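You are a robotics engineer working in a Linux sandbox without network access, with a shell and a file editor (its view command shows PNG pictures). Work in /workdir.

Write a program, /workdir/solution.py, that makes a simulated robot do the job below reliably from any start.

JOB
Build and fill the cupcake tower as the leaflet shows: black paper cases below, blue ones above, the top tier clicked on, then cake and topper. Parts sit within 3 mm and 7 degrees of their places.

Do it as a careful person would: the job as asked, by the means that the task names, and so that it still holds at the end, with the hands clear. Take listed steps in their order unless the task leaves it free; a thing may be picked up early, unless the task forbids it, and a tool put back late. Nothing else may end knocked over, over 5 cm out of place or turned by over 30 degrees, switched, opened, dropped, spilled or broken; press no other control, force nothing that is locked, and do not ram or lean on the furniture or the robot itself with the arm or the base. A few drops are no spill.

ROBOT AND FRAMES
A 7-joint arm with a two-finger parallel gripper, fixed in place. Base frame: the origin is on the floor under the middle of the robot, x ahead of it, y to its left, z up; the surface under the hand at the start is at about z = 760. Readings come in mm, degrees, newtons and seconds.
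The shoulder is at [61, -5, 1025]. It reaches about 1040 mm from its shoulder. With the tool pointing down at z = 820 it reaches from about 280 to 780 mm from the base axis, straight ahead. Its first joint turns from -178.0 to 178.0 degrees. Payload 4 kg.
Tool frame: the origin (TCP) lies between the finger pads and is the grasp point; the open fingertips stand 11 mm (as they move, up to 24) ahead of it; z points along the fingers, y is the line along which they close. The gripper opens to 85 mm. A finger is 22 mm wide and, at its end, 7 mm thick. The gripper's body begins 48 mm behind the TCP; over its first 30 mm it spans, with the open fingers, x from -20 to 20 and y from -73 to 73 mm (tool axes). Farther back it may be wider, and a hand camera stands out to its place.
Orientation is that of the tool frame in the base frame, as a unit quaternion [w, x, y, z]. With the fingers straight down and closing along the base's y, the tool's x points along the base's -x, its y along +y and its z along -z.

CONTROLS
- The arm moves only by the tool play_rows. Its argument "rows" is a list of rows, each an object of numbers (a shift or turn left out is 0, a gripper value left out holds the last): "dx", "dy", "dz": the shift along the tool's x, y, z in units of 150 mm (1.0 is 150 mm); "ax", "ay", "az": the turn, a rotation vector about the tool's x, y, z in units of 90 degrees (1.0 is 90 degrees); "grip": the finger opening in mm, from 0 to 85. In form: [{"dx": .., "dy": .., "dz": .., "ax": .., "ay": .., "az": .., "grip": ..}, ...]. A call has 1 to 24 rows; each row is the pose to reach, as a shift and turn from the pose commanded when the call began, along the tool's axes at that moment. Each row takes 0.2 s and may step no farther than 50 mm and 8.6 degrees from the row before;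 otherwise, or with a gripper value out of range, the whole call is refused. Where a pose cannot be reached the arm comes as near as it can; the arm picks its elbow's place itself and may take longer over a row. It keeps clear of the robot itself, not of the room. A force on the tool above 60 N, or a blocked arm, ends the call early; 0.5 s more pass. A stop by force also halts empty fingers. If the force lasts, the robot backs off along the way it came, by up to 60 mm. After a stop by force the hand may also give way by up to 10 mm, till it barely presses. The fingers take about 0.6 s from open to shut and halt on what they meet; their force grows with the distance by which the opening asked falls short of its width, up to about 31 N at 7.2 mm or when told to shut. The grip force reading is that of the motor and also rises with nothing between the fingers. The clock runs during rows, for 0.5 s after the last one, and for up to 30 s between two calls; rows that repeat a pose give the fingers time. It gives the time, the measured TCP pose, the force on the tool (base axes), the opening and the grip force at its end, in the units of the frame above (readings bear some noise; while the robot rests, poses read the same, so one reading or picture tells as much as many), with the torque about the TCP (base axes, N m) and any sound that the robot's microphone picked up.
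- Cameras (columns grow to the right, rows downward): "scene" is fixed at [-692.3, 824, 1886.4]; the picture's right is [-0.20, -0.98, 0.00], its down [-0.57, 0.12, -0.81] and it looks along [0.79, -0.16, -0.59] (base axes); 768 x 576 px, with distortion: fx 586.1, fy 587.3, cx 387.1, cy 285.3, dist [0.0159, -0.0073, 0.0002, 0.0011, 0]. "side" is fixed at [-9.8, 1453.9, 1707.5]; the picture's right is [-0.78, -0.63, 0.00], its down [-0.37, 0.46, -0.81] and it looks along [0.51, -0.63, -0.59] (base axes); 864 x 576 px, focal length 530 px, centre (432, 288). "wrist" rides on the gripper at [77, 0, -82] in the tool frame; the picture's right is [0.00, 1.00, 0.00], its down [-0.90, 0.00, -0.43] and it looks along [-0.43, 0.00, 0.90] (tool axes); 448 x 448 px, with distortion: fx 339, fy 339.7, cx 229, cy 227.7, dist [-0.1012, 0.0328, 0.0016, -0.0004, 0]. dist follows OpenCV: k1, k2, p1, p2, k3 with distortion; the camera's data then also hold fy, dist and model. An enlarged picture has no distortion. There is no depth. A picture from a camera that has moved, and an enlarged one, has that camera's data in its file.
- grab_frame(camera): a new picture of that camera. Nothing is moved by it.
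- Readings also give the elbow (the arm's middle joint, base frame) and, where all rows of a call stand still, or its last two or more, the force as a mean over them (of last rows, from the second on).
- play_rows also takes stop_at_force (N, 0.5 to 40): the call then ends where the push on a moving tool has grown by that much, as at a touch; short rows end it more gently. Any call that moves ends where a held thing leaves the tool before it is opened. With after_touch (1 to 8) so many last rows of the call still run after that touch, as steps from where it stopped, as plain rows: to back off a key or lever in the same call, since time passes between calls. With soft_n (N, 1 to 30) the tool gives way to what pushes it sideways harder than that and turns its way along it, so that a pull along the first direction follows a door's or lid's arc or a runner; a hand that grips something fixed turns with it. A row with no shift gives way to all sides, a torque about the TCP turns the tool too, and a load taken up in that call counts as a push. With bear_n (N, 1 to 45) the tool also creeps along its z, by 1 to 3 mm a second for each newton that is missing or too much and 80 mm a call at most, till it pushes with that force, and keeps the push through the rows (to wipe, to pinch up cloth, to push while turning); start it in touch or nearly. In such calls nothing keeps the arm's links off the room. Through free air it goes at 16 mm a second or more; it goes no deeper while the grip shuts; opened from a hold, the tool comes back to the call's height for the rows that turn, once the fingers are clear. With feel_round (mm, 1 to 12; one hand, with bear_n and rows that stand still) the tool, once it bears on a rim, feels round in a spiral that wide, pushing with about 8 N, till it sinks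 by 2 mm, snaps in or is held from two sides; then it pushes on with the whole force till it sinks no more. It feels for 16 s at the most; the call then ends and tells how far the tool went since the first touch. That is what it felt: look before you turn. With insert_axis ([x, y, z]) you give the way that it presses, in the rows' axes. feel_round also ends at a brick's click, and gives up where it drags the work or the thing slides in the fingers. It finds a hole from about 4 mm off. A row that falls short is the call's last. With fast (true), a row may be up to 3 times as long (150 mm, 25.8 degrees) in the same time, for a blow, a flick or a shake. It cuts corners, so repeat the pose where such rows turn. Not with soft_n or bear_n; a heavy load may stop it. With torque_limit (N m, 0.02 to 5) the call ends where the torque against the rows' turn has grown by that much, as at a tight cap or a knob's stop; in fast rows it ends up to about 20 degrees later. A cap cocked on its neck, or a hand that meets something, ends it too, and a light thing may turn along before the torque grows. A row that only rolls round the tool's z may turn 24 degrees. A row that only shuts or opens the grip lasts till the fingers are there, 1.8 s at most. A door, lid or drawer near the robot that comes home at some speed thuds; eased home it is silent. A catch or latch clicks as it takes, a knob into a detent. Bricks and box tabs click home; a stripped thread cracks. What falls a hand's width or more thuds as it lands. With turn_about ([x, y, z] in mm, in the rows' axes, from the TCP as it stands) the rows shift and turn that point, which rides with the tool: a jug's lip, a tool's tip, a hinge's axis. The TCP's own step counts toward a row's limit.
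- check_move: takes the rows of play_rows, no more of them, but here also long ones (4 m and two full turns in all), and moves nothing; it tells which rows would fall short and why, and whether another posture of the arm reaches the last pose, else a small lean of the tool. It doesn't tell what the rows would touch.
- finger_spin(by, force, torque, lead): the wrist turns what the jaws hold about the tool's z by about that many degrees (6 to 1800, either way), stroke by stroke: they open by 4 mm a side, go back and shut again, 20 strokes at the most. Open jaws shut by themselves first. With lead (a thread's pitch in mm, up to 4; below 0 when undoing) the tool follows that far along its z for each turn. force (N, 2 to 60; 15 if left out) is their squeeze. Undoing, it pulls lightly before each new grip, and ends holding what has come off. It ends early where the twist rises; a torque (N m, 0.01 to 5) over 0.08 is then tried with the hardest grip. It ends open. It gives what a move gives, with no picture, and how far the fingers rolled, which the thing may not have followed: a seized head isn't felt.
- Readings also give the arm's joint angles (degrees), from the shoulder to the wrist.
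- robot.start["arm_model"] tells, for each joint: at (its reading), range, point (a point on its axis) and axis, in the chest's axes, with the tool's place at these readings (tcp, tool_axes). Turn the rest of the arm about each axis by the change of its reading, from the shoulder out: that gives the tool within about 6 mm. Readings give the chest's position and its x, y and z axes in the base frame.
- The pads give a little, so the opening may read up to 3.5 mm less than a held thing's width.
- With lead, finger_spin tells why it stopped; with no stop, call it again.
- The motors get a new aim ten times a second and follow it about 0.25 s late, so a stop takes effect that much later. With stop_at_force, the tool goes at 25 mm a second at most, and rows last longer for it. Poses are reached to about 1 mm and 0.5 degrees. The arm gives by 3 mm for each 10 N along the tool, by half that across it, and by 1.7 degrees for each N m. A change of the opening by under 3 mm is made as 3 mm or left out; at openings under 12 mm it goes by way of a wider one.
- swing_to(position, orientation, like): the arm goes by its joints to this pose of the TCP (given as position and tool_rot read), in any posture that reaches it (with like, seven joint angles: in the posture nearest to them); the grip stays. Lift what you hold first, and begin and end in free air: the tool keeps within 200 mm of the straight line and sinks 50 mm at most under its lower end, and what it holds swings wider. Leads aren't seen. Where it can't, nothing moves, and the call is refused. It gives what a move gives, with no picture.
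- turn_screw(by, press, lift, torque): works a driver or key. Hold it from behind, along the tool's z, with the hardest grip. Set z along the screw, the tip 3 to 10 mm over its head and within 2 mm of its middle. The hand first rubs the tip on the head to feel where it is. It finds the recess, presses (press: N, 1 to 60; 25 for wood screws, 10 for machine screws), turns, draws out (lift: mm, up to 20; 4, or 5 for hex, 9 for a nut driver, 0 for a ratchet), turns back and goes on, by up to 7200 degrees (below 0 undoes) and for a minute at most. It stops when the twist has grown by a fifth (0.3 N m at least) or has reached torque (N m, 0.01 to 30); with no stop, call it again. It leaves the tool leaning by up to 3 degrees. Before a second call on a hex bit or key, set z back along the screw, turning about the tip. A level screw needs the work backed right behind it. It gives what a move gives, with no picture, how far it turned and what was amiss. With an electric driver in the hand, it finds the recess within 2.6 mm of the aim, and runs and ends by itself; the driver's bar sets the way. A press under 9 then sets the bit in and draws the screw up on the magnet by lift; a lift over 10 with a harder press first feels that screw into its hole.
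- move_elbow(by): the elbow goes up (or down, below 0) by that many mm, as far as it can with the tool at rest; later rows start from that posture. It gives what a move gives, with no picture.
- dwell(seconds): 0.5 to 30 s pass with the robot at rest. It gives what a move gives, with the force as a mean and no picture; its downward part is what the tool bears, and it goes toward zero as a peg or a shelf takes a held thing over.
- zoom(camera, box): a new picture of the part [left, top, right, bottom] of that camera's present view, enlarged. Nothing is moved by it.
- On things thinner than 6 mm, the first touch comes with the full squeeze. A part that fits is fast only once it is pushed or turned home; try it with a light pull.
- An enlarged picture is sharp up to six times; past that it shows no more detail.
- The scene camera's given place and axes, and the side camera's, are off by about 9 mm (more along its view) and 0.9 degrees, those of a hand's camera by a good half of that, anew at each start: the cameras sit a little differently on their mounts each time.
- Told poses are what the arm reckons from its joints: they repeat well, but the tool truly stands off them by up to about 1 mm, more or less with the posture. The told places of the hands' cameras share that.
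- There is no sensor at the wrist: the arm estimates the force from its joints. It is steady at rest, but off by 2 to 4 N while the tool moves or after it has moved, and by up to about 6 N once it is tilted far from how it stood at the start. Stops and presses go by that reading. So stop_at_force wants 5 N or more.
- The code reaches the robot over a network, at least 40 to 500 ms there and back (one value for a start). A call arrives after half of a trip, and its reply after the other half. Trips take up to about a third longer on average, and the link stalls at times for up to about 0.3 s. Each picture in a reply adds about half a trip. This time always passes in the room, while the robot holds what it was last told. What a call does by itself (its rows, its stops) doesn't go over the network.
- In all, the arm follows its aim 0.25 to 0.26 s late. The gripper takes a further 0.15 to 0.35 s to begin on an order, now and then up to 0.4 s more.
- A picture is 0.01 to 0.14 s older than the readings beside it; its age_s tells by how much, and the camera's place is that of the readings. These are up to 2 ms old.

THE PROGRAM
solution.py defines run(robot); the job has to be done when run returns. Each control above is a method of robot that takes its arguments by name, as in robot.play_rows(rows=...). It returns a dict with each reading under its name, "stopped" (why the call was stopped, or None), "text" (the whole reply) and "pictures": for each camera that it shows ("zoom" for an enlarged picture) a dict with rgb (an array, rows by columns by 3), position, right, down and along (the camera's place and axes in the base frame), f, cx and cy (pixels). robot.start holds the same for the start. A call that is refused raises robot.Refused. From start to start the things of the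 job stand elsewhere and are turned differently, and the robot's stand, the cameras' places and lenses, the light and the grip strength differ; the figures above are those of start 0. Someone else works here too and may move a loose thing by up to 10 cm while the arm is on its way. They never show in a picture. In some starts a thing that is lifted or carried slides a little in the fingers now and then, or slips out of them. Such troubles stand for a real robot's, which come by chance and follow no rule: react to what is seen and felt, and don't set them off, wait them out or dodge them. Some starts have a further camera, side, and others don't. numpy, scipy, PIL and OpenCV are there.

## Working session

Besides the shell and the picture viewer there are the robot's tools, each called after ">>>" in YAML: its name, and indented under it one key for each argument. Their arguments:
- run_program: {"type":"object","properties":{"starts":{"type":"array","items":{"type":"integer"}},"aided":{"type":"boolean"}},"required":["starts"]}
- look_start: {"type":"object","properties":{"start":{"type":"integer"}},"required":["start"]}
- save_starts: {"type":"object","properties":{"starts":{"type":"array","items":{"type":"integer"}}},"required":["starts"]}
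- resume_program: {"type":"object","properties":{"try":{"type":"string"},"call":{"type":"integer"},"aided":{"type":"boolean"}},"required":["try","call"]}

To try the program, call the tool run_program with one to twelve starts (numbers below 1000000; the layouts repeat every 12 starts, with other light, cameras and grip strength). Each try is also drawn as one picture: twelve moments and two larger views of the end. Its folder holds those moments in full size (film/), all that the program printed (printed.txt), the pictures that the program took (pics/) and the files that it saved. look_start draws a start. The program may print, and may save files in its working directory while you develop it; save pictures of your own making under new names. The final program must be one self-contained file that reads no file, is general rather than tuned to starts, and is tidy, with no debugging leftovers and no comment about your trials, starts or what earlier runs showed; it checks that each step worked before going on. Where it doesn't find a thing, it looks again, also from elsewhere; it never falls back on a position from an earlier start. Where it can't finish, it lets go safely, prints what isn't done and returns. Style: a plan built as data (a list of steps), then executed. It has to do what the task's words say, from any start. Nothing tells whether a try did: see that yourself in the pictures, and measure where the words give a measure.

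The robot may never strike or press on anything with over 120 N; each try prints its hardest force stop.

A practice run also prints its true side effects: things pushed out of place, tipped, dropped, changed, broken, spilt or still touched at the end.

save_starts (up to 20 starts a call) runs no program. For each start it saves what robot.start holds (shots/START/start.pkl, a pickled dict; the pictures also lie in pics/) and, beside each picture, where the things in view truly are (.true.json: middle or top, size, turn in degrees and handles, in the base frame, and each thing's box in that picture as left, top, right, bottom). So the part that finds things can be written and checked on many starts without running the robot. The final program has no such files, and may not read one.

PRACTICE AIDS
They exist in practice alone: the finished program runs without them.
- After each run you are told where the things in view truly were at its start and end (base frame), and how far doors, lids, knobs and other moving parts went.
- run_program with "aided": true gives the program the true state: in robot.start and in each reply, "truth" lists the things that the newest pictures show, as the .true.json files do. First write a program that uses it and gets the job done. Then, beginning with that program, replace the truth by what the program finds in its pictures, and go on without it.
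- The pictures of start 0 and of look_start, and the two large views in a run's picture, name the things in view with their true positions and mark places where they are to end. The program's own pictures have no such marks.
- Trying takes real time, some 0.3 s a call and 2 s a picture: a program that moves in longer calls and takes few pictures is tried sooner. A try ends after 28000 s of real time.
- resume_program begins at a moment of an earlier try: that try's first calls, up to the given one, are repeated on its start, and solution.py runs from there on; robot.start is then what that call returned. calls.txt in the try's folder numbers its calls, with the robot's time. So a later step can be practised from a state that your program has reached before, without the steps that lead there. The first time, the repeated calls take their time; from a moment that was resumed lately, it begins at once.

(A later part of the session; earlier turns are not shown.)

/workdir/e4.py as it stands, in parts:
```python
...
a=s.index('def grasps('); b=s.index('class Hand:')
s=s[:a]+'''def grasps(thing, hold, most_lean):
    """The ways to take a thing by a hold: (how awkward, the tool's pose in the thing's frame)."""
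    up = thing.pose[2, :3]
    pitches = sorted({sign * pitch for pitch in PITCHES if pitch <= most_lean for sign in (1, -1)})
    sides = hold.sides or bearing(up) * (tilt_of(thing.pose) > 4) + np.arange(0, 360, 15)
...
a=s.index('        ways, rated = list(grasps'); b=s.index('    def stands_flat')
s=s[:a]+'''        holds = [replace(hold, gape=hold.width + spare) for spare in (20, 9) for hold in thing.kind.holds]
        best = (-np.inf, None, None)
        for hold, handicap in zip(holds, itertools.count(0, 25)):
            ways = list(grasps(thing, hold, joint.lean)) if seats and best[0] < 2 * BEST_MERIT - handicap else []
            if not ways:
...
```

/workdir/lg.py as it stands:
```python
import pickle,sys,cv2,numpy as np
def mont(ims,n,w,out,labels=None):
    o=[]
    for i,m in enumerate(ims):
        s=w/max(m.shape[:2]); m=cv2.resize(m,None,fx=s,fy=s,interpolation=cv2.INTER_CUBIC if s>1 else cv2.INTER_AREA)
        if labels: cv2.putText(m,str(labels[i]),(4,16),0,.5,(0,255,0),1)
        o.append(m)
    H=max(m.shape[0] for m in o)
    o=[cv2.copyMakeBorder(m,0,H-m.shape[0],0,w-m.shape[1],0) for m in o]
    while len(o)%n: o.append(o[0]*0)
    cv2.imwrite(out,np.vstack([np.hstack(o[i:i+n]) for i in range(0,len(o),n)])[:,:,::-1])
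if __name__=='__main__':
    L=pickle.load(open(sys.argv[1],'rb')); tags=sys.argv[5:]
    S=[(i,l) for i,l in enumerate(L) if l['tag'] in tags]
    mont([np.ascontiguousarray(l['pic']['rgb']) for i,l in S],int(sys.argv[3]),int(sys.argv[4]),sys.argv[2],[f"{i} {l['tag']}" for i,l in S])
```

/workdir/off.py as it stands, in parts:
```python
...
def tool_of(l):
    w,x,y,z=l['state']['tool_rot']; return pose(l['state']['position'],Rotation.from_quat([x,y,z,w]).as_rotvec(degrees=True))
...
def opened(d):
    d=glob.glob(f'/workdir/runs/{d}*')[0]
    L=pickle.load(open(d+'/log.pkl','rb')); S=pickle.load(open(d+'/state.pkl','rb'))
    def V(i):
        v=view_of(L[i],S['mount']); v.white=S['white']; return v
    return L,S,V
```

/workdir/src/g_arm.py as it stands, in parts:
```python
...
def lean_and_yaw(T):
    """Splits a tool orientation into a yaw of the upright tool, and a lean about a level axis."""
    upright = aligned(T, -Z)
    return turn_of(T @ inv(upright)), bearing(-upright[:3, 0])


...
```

```bash
cd /workdir; export OMP_NUM_THREADS=1 OPENBLAS_NUM_THREADS=1; python3 - <<'E'
from off import *
L,S,V=opened('040_start64')
for i in range(17,25):
    print(i,L[i]['tag'],[(t['name'][:3],t['centre'],t['yaw'],t['tilt']) for t in L[i]['truth'] if t['name'][:3] in('red','bot')], 'tool yaw %.1f'%lean_and_yaw(tool_of(L[i]))[1])
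mont([L[i]['pic']['rgb'] for i in (18,19,21)],3,400,'v/a.png')
E
grep -E '^  #(5[3-9]|6[0-4]) ' runs/040_start64/log.txt | sed -E "s/'insert_axis[^}]*//; s/\[.mean.*//; s/: the force.*//" | cut -c1-170
```

```text
17 survey [('bot', [463.0, 448.0, 784.0], -46.0, 0), ('red', [486.0, 231.0, 806.0], -179.0, 0)] tool yaw 34.0
18 hover [('bot', [463.0, 448.0, 784.0], -46.0, 0), ('red', [486.0, 231.0, 806.0], -179.0, 0)] tool yaw 75.0
19 load [('bot', [463.0, 448.0, 784.0], -46.0, 0), ('red', [463.0, 448.0, 870.0], -135.0, 1)] tool yaw 118.7
20 base [('bot', [463.0, 448.0, 784.0], -46.0, 0), ('red', [463.0, 448.0, 870.0], -135.0, 1)] tool yaw 118.7
21 after [('bot', [464.0, 448.0, 784.0], -25.0, 0), ('red', [464.0, 448.0, 833.0], -113.0, 0)] tool yaw 149.0
22 after [('bot', [464.0, 448.0, 784.0], -25.0, 0), ('red', [464.0, 448.0, 833.0], -113.0, 0)] tool yaw 92.8
23 hover [('bot', [464.0, 448.0, 784.0], -25.0, 0), ('red', [464.0, 448.0, 833.0], -113.0, 0)] tool yaw 92.8
24 load [('bot', [464.0, 448.0, 784.0], -25.0, 0), ('red', [464.0, 448.0, 833.0], -113.0, 0)] tool yaw 88.4
  #53 play 2  {'stop_at_force': 8} 131.3 [463.9, 449.9, 875.9] j [49, 48, 1, 65, -1, 67, -112] F [1.6, -0.9, 1.6] o 30.8 42.2  
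  #54 play 2  {'stop_at_force': 6} 132.9 [463.8, 449.8, 869.7] j [49, 48, 1, 65, -1, 66, -112] F [0.3, -0.8, 0.4] o 30.8 41.7 stopped in row 2
  #55 play 1  {'stop_at_force': 6} 134.2 [463.7, 449.9, 869.0] j [49, 48, 1, 65, -1, 66, -112] F [0.2, -0.4, -1.0] o 30.8 42.0 stopped in row 1
  #56 play 5  {'bear_n': 5, } 136.1 [462.9, 449.7, 865.3] j [48, 48, 0, 66, 1, 65, -106] F [-1.1, 0.2, 3.9] o 30.8 41.5  
  #57 play 1  {'stop_at_force': 6} 137.3 [463.3, 450.0, 865.0] j [48, 49, 0, 65, 1, 66, -105] F [0.4, 0.6, 0.3] o 30.4 42.1 stopped in row 1
  #58 play 5  {'bear_n': 5, } 139.2 [464.9, 450.0, 864.8] j [47, 48, -2, 66, 2, 65, -98] F [-0.6, -0.6, 4.1] o 30.8 42.4  
  #59 play 1  {'stop_at_force': 6} 140.6 [465.1, 449.8, 864.6] j [47, 48, -2, 66, 2, 65, -98] F [-0.2, -0.5, 1.5] o 30.8 42.1 stopped in row 1
  #60 play 5  {'bear_n': 5, } 142.3 [463.6, 450.3, 864.4] j [46, 49, -4, 66, 4, 65, -90] F [1.7, -0.5, 4.3] o 30.8 42.0  
  #61 play 1  {'stop_at_force': 6} 143.6 [463.6, 450.4, 864.2] j [46, 49, -4, 66, 4, 65, -91] F [2.0, 0.6, 1.3] o 30.8 41.7 stopped in row 1
  #62 play 5  {'bear_n': 5, } 145.4 [463.2, 449.8, 863.8] j [45, 49, -6, 66, 5, 65, -83] F [-0.3, -0.5, 6.1] o 30.8 42.0  
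  #63 play 1  {'stop_at_force': 6} 146.8 [463.2, 449.9, 863.5] j [45, 49, -6, 66, 5, 65, -83] F [1.1, 0.6, 1.7] o 30.8 41.7 stopped in row 1
  #64 play 4 g=44.0  148.8 [463.2, 449.9, 863.4] j [45, 49, -6, 66, 5, 65, -82] F [1.0, -0.6, 1.1] o 44.4 0.1  
```

View /workdir/v/a.png

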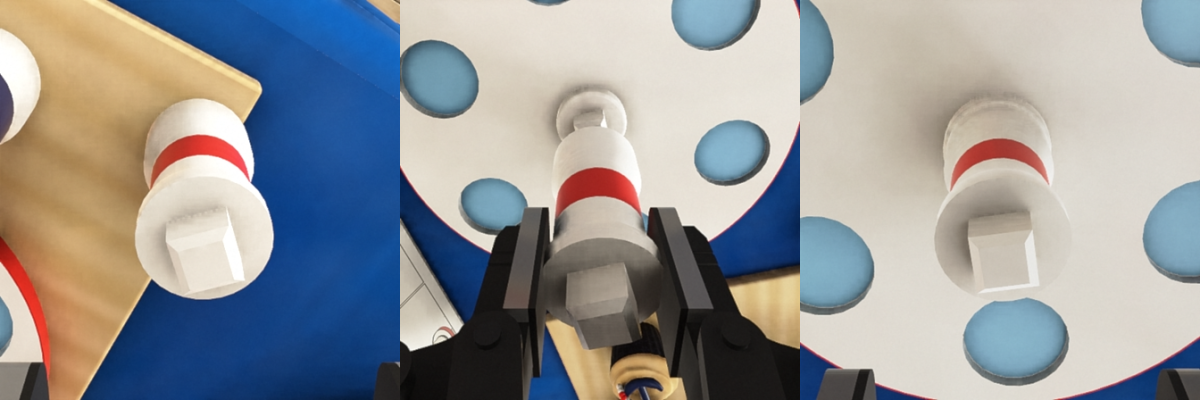

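```bash
cd /workdir && wc -l src/*.py
```

```text
  104 src/a_geom.py
   76 src/b_shape.py
  131 src/c_kinds.py
  183 src/d_view.py
   90 src/e_fit.py
  152 src/f_find.py
  232 src/g_arm.py
  195 src/h_eyes.py
  540 src/i_build.py
 1703 total
```

```bash
cd /workdir && sed -n 1,520p src/i_build.py
```

```text
# ---------------------------------------------------------------- the plan

@dataclass
class Joint:
    depth: float        # how far the part sinks in
    turns: int          # in how many turns about its axis the part is right; 0: in any
    lean: float         # how far the hand may lean from the part's axis
    keyed: bool = False
    click: bool = False
    wobble: float = 0.0     # how far the part can lean in it


WELL = Joint(WELL_DEPTH, 1, 35)
SQUARE = Joint(PEG_HEIGHT, 4, 20, keyed=True)
SNAP = Joint(9, 0, 20, click=True)
DOWEL = Joint(20, 0, 35)
HOLE = Joint(19, 2, 90, wobble=2)
TABLE = Joint(0, 0, 120)


@dataclass(eq=False)
class Step:
    """Puts a part of a kind on the part of an earlier step, at a seat in that part's frame."""
    kind: Kind
    on: "Step" = None
    seat: np.ndarray = None
    joint: Joint = None
    thing: Thing = None     # the part, once it is seen to sit right


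def make_plan():
    """The leaflet's steps, in its order. The bottom tier stays where it stands."""
    bottom = Step(BOTTOM)
    red = Step(RED_PILLAR, bottom, Z * 36, SQUARE)
    lower = [Step(CHOCOLATE, bottom, well + Z * (28 - WELL_DEPTH), WELL) for well in BOTTOM_WELLS]
    middle = Step(MIDDLE, red, Z * 62, SQUARE)
    blue = Step(BLUE_PILLAR, middle, Z * 24, SQUARE)
    upper = [Step(VANILLA, middle, well + Z * (10 - WELL_DEPTH), WELL) for well in MIDDLE_WELLS]
    top = Step(TOP, blue, Z * 62, SNAP)
    cake = Step(CAKE, top, Z * 20, DOWEL)
    topper = Step(TOPPER, cake, Z * 25, HOLE)
    return [bottom, red, *lower, middle, blue, *upper, top, cake, topper]


# ---------------------------------------------------------------- handling

HOVER, LEAST_HOVER = 75.0, 45.0     # how far the hand keeps back before it takes a part, and after it lets go
PITCHES = (0, 10, 18, 26, 35, 45, 55, 65, 78, 90, 100, 110, 120)
BEST_MERIT = 22.0


def backed(T, distance):
    """The tool drawn back along its fingers."""
    return T @ pose(-Z * distance)


def grasps(thing, hold, most_lean):
    """The ways to take a thing by a hold: (how awkward, the tool's pose in the thing's frame)."""
    up = thing.pose[2, :3]
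    pitches = sorted({sign * pitch for pitch in PITCHES if pitch <= most_lean for sign in (1, -1)})
    sides = hold.sides or bearing(up) * (tilt_of(thing.pose) > 4) + np.arange(0, 360, 15)
    for side, pitch, roll, shift in itertools.product(sides, pitches, hold.rolls, hold.shifts):
        for dip in {hold.dip, min(hold.dip, 6) if pitch else hold.dip}:
            tips = pose(Z * hold.height, Y * roll) @ spin(side) @ pose(turn=Y * pitch) @ DOWN @ pose([shift, 0, dip])
            if up @ tips[:3, 2] < -.5:
                hides_stick = thing.kind is TOPPER and pitch > 0
                cost = .35 * abs(pitch) + .1 * abs(roll) + abs(shift) + 3 * (dip < hold.dip) + 6 * hides_stick
                yield cost, backed(tips, tip_reach(hold.width))


class Hand:
    """Takes parts, and puts them down."""

    def __init__(self, arm, eyes, room):
        self.arm, self.eyes, self.room = arm, eyes, room
        self.hold, self.origin, self.vacated = None, None, []

    def merit(self, poses, opening, ignore=(), hover=HOVER):
        """How well the open hand can come to each pose and go again; minus infinity where it can't."""
        poses, merit = np.asarray(poses), np.full(len(poses), -np.inf)
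        ease = np.array([self.arm.ease(backed(poses, distance)) for distance in (0, hover, HOVER)])
        able = ease[:2].min(axis=0) > 0
        if able.any():
            gap = np.min([self.room.clearance(backed(poses[able], d), hand_balls(opening), ignore) for d in (0, 22, 45)], axis=0)
            score = .6 * np.minimum(gap / 9, 1) + .4 * np.minimum(ease.min(axis=0)[able] / 22, 1)
            merit[able] = np.where(gap > .8, BEST_MERIT * score, -np.inf)
        return merit

    def turning(self, poses):
        """What it costs to turn the hand to each pose."""
        return .01 * np.abs(wrap(np.array([lean_and_yaw(T)[1] for T in poses]) - lean_and_yaw(self.arm.pose)[1]))

    def choose_grasp(self, thing, seats, joint):
        """The best way to take the thing that also lets it be put on one of the seats: (merit, hold, grasp)."""
        holds = [replace(hold, gape=hold.width + spare) for spare in (20, 9) for hold in thing.kind.holds]
        best = (-np.inf, None, None)
        for hold, handicap in zip(holds, itertools.count(0, 25)):
            ways = list(grasps(thing, hold, joint.lean)) if seats and best[0] < 2 * BEST_MERIT - handicap else []
            if not ways:
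                continue
            poses = thing.pose @ np.array([grasp for _, grasp in ways])
            merits = self.merit(poses, hold.gape, [thing] * (thing.kind is TOPPER)) - self.turning(poses)
            merits -= [cost + handicap for cost, _ in ways]
            for i in np.argsort(-merits):
                if merits[i] + BEST_MERIT <= best[0] + 1:
                    break
                total = merits[i] + self.merit(np.array(seats) @ ways[i][1], hold.width + 12, [thing], LEAST_HOVER + 8).max()
                if total > best[0]:
                    best = (total, hold, ways[i][1])
        return best

    def stands_flat(self, thing):
        """Whether the thing stands upright on the cloth or a board; if so, its pose is set to that."""
        height = thing.pose[2, 3] - self.room.level
        support = 0 if height < BOARD / 2 else BOARD
        flat = tilt_of(thing.pose) < 6 and abs(height - support) < 3.5 and thing.kind is not TOPPER
        if flat:
            thing.pose = raised(aligned(thing.pose, Z), support - height)
        return flat

    def approach(self, thing, seats, joint):
        """Brings the open hand over the thing and measures it from there; gives the pose in which to take it."""
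        arm, eyes, name = self.arm, self.eyes, thing.kind.name
        checked = not self.stands_flat(thing) and eyes.inspect(thing)
        for _ in range(4):
            _, self.hold, grasp = self.choose_grasp(thing, seats, joint)
            if grasp is None:
                raise Trouble(f"the {name} can't be reached")
            hover = backed(thing.pose @ grasp, HOVER)
            arm.grip(min(arm.opening, self.hold.gape))
            arm.travel(hover)
            arm.grip(self.hold.gape)
            TAG[0] = 'hover'
            views = [eyes.view(thing)]
            if eyes.measure(thing, views, (4, 4, .7, 1, 1, 5) if self.stands_flat(thing) else (2, 2, 1, 1.5, 1.5, 2)) or checked:
                goal = thing.pose @ grasp
                if norm(backed(goal, HOVER)[:3, 3] - hover[:3, 3]) < 9 and self.merit([goal], arm.opening, [thing])[0] > -np.inf:
                    return goal
            else:
                checked = eyes.inspect(thing, views)
                if not checked:
                    break
        raise Trouble(f"the {name} is no longer where it was")

    def take(self, thing, seats, joint):
        """Closes the fingers on the thing, in a way that suits one of the seats."""
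        arm = self.arm
        goal = self.approach(thing, seats, joint)
        arm.slide(backed(goal, 55))
        if not arm.feel(goal, 7):
            arm.slide(backed(goal, HOVER))
            raise Trouble(f"the fingers met something on their way to the {thing.kind.name}")
        self.close(thing.kind)
        held = inv(arm.pose) @ thing.pose
        arm.load, self.origin = Thing(thing.kind, pose(-Y * apply(held, Z * self.hold.height)[1]) @ held), thing.pose
        self.room.things.remove(thing)

    def pick(self, thing, seats, joint):
        """Takes the thing and lifts it."""
        arm = self.arm
        self.take(thing, seats, joint)
        if self.stands_flat(thing):
            self.vacated.append(thing.pose[:3, 3])
        in_stand = thing.kind is TOPPER and tilt_of(thing.pose) < 12
        lifted = pose(28 * (thing.pose[:3, 2] if in_stand else Z)) @ arm.command
        for _ in range(3):
            stopped = not self.holds() or arm.slide(lifted, step=7)
            if stopped or not self.holds() or arm.reply["grip_force"] < .3:
                self.look_at_load()
            if not stopped:
                return
        raise Trouble(f"the {thing.kind.name} didn't come up with the fingers")

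    def close(self, kind):
        """Shuts the fingers. On a soft part they can lose their hold before they settle, so the hand stays till they have."""
        for _ in range(6):
            if not self.arm.play([self.arm.command] * (20 if kind.soft else 4), self.hold.squeeze):
                break

    def holds(self):
        """Whether the fingers' readings allow for the part being there; a soft one is held too lightly to be felt."""
        felt = self.arm.reply["grip_force"] > 1 or self.arm.load.kind.soft
        return felt and abs(self.arm.opening - self.hold.width) < 7.5

    def sees_load(self):
        """Measures how the held part sits in the fingers; gives the view, if it is there."""
        TAG[0] = 'load'
        return self.holds() and self.eyes.measure_load(self.hold)

    def look_at_load(self):
        arm, kind = self.arm, self.arm.load.kind
        views = self.sees_load()
        if not views:
            raise Trouble(f"the {kind.name} has slipped")
        if kind is RED_PILLAR:
            yaws = np.arange(0, 90, 1.5)
            scores = peg_scores(views, arm.pose @ arm.load.pose @ pose(Z * 62.2), yaws)
            P('peg yaw', wrap(yaws[gaussian_filter1d(scores, 2, mode="wrap").argmax()], 90))
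            arm.load.pose = arm.load.pose @ spin(wrap(yaws[gaussian_filter1d(scores, 2, mode="wrap").argmax()], 90))

    def lift_clear(self):
        """Draws the held part straight up out of whatever it sits in."""
        arm = self.arm
        higher = [raised(arm.command, height) for height in range(0, 40, 6)]
        clear = self.room.clearance(higher, np.pad(arm.load.hull(), ((0, 0), (0, 1)))) > 4
        if not clear[0]:
            arm.play(higher[1:1 + clear.argmax() if clear.any() else None])

    def carry(self, seats, joint):
        """Carries the held part over the best of the seats; gives that seat's number."""
        arm = self.arm
        for _ in range(3):
            self.lift_clear()
            goals = np.array(seats) @ inv(arm.load.pose)
            merit = self.merit(goals, self.hold.width + 12, hover=LEAST_HOVER) - self.turning(goals)
            merit -= .01 * norm(goals[:, :3, 3] - arm.pose[:3, 3])
            try:
                for i in np.argsort(-merit)[:8]:
                    if merit[i] > -np.inf and arm.route(raised(goals[i], joint.depth + 25)) is not None:
                        arm.travel(raised(goals[i], joint.depth + 25))
                        return i
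                break
            except Slip:
                self.look_at_load()
        raise Trouble(f"the {arm.load.kind.name} can't be brought to its place")

    def hover(self, seats, joint):
        """Carries the held part over a seat, and again if it turns out to sit askew; gives that seat's number."""
        for _ in range(3):
            number, before = self.carry(seats, joint), self.arm.load.pose
            self.look_at_load()
            if norm(turn_of(inv(before) @ self.arm.load.pose)) < 6:
                break
        return number

    def short_of(self, seat):
        """How far the held part is above the seat."""
        return (self.arm.pose @ self.arm.load.pose)[2, 3] - seat[2, 3]

    def lower(self, seat, joint):
        goal = seat @ inv(self.arm.load.pose)
        if self.short_of(seat) > joint.depth + 5:
            self.arm.feel(raised(goal, joint.depth + 4), 8)
        self.arm.feel(raised(goal, -1), 6)
        P('short', self.short_of(seat))

    def press(self, poses, force):
        self.arm.play(poses, bear_n=force, insert_axis=(self.arm.command[:3, :3].T @ -Z).tolist())

    def turned_on(self, seat, angle):
        """The tool's pose, at its present height, with the held part turned so far from the seat."""
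        goal = seat @ spin(angle) @ inv(self.arm.load.pose)
        return raised(goal, self.arm.command[2, 3] - goal[2, 3])

    def twist_in(self, seat, joint):
        """Turns the held part on a square peg, under a light push, until it drops; gives how far it was turned."""
        way = max((1, -1), key=lambda way: self.arm.ease([self.turned_on(seat, way * a) for a in (35, 70, 105)]).min())
        for angle in way * np.arange(8, 105, 8):
            self.press([self.turned_on(seat, angle - way * rest) for rest in (6, 4, 2, 0, 0)], 5)
            P('twist', angle, self.short_of(seat))
            if self.short_of(seat) < joint.depth - 2:
                self.lower(seat @ spin(angle), joint)
                if self.short_of(seat) < 3:
                    break
        return angle

    def click_home(self):
        for force in (30, 42):
            self.press([self.arm.command] * 10, force)
            if "snap" in self.arm.reply["text"] or "click" in self.arm.reply["text"]:
                break

    def release(self, seat):
        """Lets go of the held part and draws back; gives it as a thing in the room."""
        arm = self.arm
        thing = Thing(arm.load.kind, seat)
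        arm.grip(max(self.hold.width, arm.opening) + 12)
        arm.load = None
        self.room.things.append(thing)
        arm.slide(backed(arm.command, HOVER if arm.ease([backed(arm.command, HOVER)]) > -1.5 else LEAST_HOVER))
        return thing

    def lean_back(self, thing, joint):
        """Tips a part that leans across its hole over to the wall at which its foot stands; gives it anew."""
        self.take(thing, [aligned(thing.pose, Z)], joint)
        righted = aligned(thing.pose, Z - np.radians(joint.wobble) * heading(bearing(thing.pose[:3, 2])))
        self.arm.slide(righted @ inv(thing.pose) @ self.arm.command, step=2)
        return self.release(righted)

    def parking(self, thing, boards=True):
        """Places near by where the thing could be left for a moment: on the bare cloth, or where parts stood on a board."""
        room, size = self.room, thing.kind.size
        inland = apply(room.table, STRIP[room.cloth < -size] + Z * BOARD)
        spots = np.vstack([apply(room.table, STRIP[room.cloth > size + 6])] +
                          [inland[norm(inland - place) < 25] for place in self.vacated if boards])
        free = np.min([other.distance(spots + Z * 15) for other in room.things if other is not thing], axis=0)
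        worth = np.minimum(free - size, 45) - .1 * np.abs(norm(spots - self.arm.shoulder) - 580)
        worth -= .05 * norm(spots - thing.middle)
        spots, chosen = spots[free > size + 10][np.argsort(-worth[free > size + 10])], []
        while len(spots) and len(chosen) < 4:
            chosen.append(pose(spots[0]))
            spots = spots[norm(spots - spots[0]) > 70]
        return chosen

    def make_ready(self, thing, seats, joint):
        """Sets down a thing that can't go straight to its seat: upright, or else lying a handier way round."""
        spots = self.parking(thing)
        upright = [spot @ spin(yaw) for spot in spots for yaw in range(0, 360, 15) if thing.kind is not TOPPER]
        rests = upright
        if self.choose_grasp(thing, upright, TABLE)[2] is None:
            self.room.things.remove(thing)
            lying = [Thing(thing.kind, spot @ way @ spin(bearing(way[2]) - bearing(thing.pose[2])))
                     for spot in spots[:2] for rest in thing.kind.rests if 45 < rest[0] < 100
                     for way in stances(thing.kind, rest)[::2]]
            merits = [self.choose_grasp(other, upright[:24] or seats, TABLE if upright else joint)[0] for other in lying]
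            rests = [other.pose for other, merit in zip(lying, merits) if merit > max(merits) - 8]
            self.room.things.append(thing)
        self.pick(thing, rests, TABLE)
        rest = rests[self.hover(rests, TABLE)]
        self.lower(rest, TABLE)
        self.release(rest)

    def let_go(self):
        """Empties the hand: a part that is still held is put back where it was taken from."""
        arm = self.arm
        if arm.load is None:
            return
        if self.sees_load() or self.holds() and not arm.load.kind.soft:
            try:
                self.carry([self.origin], TABLE)
                self.lower(self.origin, TABLE)
            except Trouble:
                arm.feel(raised(arm.command, -self.short_of(pose(Z * self.room.level))), 6)
        self.room.things.remove(self.release(self.origin))


# ---------------------------------------------------------------- building

ATTEMPTS = 6
CLOSE_FIT, FAIR_FIT = (2.3, 5.0), (3.0, 6.5)        # mm and degrees; a part is first put again if it is just fair


class Builder:
    """Carries out the steps of a plan."""

    def __init__(self, robot, plan):
        self.robot, self.plan, self.room = robot, plan, Room()
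        self.arm = Arm(robot, self.room)
        self.eyes = Eyes(robot, self.arm, self.room)
        self.hand = Hand(self.arm, self.eyes, self.room)

    def survey(self):
        TAG[0] = 'survey'
        self.eyes.survey([step.kind for step in self.plan if step.thing is None])

    def take_stock(self):
        """Finds the bottom tier, and then the other parts."""
        self.room.things = []
        TAG[0] = 'cal'
        self.plan[0].thing = self.eyes.find_table()
        self.room.things = [self.plan[0].thing]
        self.survey()

    def seats(self, step):
        """The poses in which the step's part is right. The bottom tier sets the turn of all parts."""
        seat = placed(self.plan[0].thing.pose, apply(aligned(step.on.thing.pose, Z), step.seat))
        count = step.joint.turns or 24
        return [aligned(seat, Z) @ spin(360 * k / count) for k in range(count)]

    def aims(self, step):
        """The seats. A part that can wobble is set against the near side of its hole, where it stays more upright."""
        seats = self.seats(step)
        pivot = pose(apply(seats[0], -Z * step.joint.depth))
        lean = pose(turn=step.joint.wobble * unit(np.cross(Z, self.arm.shoulder - pivot[:3, 3])))
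        return [pivot @ lean @ inv(pivot) @ seat for seat in seats]

    def gauge(self):
        """The highest part of the tower that shows well where the tower stands."""
        return [step.thing for step in self.plan if step.thing and step.kind in (BOTTOM, MIDDLE, TOP, CAKE)][-1]

    def measure_tower(self, views, slack=2.0):
        gauge = self.gauge()
        before = gauge.pose[:3, 3]
        reaches = [reach for reach in (16, 8, 4, 2, 1, 1) if reach <= 2 * slack]
        seen = self.eyes.measure(gauge, views, (slack, slack, .5, .3, .3, slack), reaches)
        for thing in self.room.things:
            if thing.seated and thing is not gauge:
                thing.pose = pose(gauge.pose[:3, 3] - before) @ thing.pose
        return seen

    def candidates(self, step):
        """The loose parts for a step. One at its seat comes first; then one by the tower, which others would hem in."""
        seat, tower = self.seats(step)[0][:3, 3], self.plan[0].thing.middle
        things = [thing for thing in self.room.things if thing.kind is step.kind and not thing.seated]
        return ([thing for thing in things if norm(thing.pose[:3, 3] - seat) < 30] or
                [thing for thing in things if norm((thing.middle - tower)[:2]) < 150] or things)

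    def fetch(self, step):
        """Takes up a part for the step, setting it down on the way if the hand needs another grip."""
        seats = self.aims(step)
        for _ in range(4):
            things = self.candidates(step)
            if not things:
                raise Trouble(f"no {step.kind.name} is to be seen")
            merits = [self.hand.choose_grasp(thing, seats, step.joint)[0] for thing in things]
            P('merits', np.round(merits, 1))
            if max(merits) > -np.inf:
                return self.hand.pick(things[np.argmax(merits)], seats, step.joint)
            self.hand.make_ready(min(things, key=lambda thing: tilt_of(thing.pose)), seats, step.joint)
        raise Trouble(f"the {step.kind.name} can't be taken so that it would go on")

    def even_out(self, seat, angle):
        """Turns the tier under the held pillar till it is square with the bottom one; a twist drags it along."""
        turn = 0.0
        for _ in range(5):
            TAG[0] = 'even'
            seen = self.measure_tower([self.eyes.view()], 4)
            askew = wrap(bearing(self.gauge().pose[:3, 0]) - bearing(self.plan[0].thing.pose[:3, 0]), 90)
            P('dragged', askew)
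            if not seen or abs(askew) < 1.2:
                break
            turn = -askew - .7 * np.sign(askew)
            self.arm.play([self.hand.turned_on(seat, angle + turn * part) for part in (.3, .6, 1, 1)])
            angle += turn
        if turn:
            self.arm.slide(self.hand.turned_on(seat, angle - 2 * np.sign(turn)))

    def sight(self, step, number, wary):
        """Measures the tower from where the hand hovers; gives the step's seat of that number."""
        TAG[0] = 'base'
        if self.measure_tower([self.eyes.view()]) is False and wary:
            raise Trouble("the tower isn't where it was")
        return self.aims(step)[number]

    def insert(self, step, wary):
        """Puts the held part into its joint; gives the seat."""
        hand, joint = self.hand, step.joint
        for _ in range(4):
            seat = self.sight(step, hand.hover(self.aims(step), joint), wary)
            hand.lower(seat, joint)
            angle = hand.twist_in(seat, joint) if joint.keyed and hand.short_of(seat) > 3 else 0
            if joint.keyed and step.on.kind is MIDDLE and hand.short_of(seat) < 3:
                self.even_out(seat, angle)
            if joint.click and hand.short_of(seat) < joint.depth - 1.5:
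                hand.click_home()
            if hand.hold.squeeze and joint.depth > WELL_DEPTH:
                hand.look_at_load()
            if hand.short_of(seat) < 4:
                return seat
        raise Trouble(f"the {step.kind.name} doesn't go in")

    def thread(self, step, wary):
        """Puts the topper's stick into its hole. The white stick doesn't show over the cake, so it is measured on the way."""
        hand, joint = self.hand, step.joint
        over_cloth = [spot @ spin(yaw) @ placed(hand.origin, Z * 16)
                      for spot in hand.parking(Thing(step.kind, hand.origin), boards=False) for yaw in range(0, 360, 15)]
        follow = hand.sees_load if hand.hold.rolls[1:] else self.eyes.measure_slide
        for _ in range(4):
            hand.carry(over_cloth or [hand.origin], TABLE)
            hand.look_at_load()
            seat = self.sight(step, hand.carry(self.aims(step), joint), wary)
            if follow():
                hand.lower(raised(seat, joint.depth - 5), TABLE)
                if hand.short_of(seat) < joint.depth - 3 and follow():
                    hand.lower(seat, TABLE)
                    return seat
        raise Trouble(f"the {step.kind.name} doesn't go in")

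    def put(self, step, wary):
        """Puts a part in the step's place; gives it, as it is then seen to sit."""
        if step.kind is TOPPER and any(thing.kind is TOPPER and tilt_of(thing.pose) > 45 for thing in self.room.things):
            step = replace(step, joint=replace(step.joint, turns=0))        # a second grip will turn it right
        self.fetch(step)
        thing = self.confirm(self.hand.release((self.thread if step.kind is TOPPER else self.insert)(step, wary)))
        for _ in range(2):
            if step.joint.wobble and step.joint.turns and tilt_of(thing.pose) > step.joint.wobble + 1.7:
                P('lean back', tilt_of(thing.pose))
                thing = self.confirm(self.hand.lean_back(thing, step.joint))
        return thing

    def confirm(self, thing):
        """Measures a part that has just been let go."""
        TAG[0] = 'after'
        if not self.eyes.inspect(thing, [self.eyes.view(thing)]):
            self.room.things.remove(thing)
            raise Trouble(f"the {thing.kind.name} didn't stay in its place")
        return thing

    def recover(self, step):
        """Empties the hand and looks at everything again; gives the step's part if that is on the tower."""
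        self.hand.let_go()
        TAG[0] = 'recover'
        views = self.eyes.views_from([(self.gauge().middle, turn, 35, 380) for turn in (60, -60)])
        if not self.measure_tower(views, 8) and self.gauge().kind is BOTTOM and self.plan[1].thing is None:
            return self.take_stock()
        self.room.things = [thing for thing in self.room.things if thing.seated or thing.distance(self.seats(step)[0][:3, 3]) > 10]
        thing = Thing(step.kind, self.seats(step)[0])
        if self.eyes.inspect(thing):
            self.room.things.append(thing)
            return thing
        return self.survey()

    def judge(self, step, thing, most_shift, most_turn):
        """Counts the step as done if the thing sits well enough."""
        seat = min(self.seats(step), key=lambda seat: norm(turn_of(inv(seat) @ thing.pose)))
        turn = norm(turn_of(inv(seat) @ thing.pose)) if thing.kind.shows_turn else tilt_of(thing.pose)
        shift = apply(thing.pose, Z * 20) - apply(seat, Z * 20)
        P('judge', shift.round(1), 'turn %.1f' % turn)
        if max(norm(shift[:2]), 1.2 * shift[2], -shift[2] / 2) < most_shift and turn < most_turn:
            thing.pose = placed(aligned(thing.pose, Z), seat[:3, 3])
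            thing.seated, step.thing = True, thing

    def carry_out(self, step):
        """Works on a step until its part is seen to sit right; gives why that failed, or None."""
        trouble = None
        for attempt in range(ATTEMPTS):
            try:
                if step.on is None:
                    return self.take_stock()
                thing = self.recover(step) if trouble else None
```

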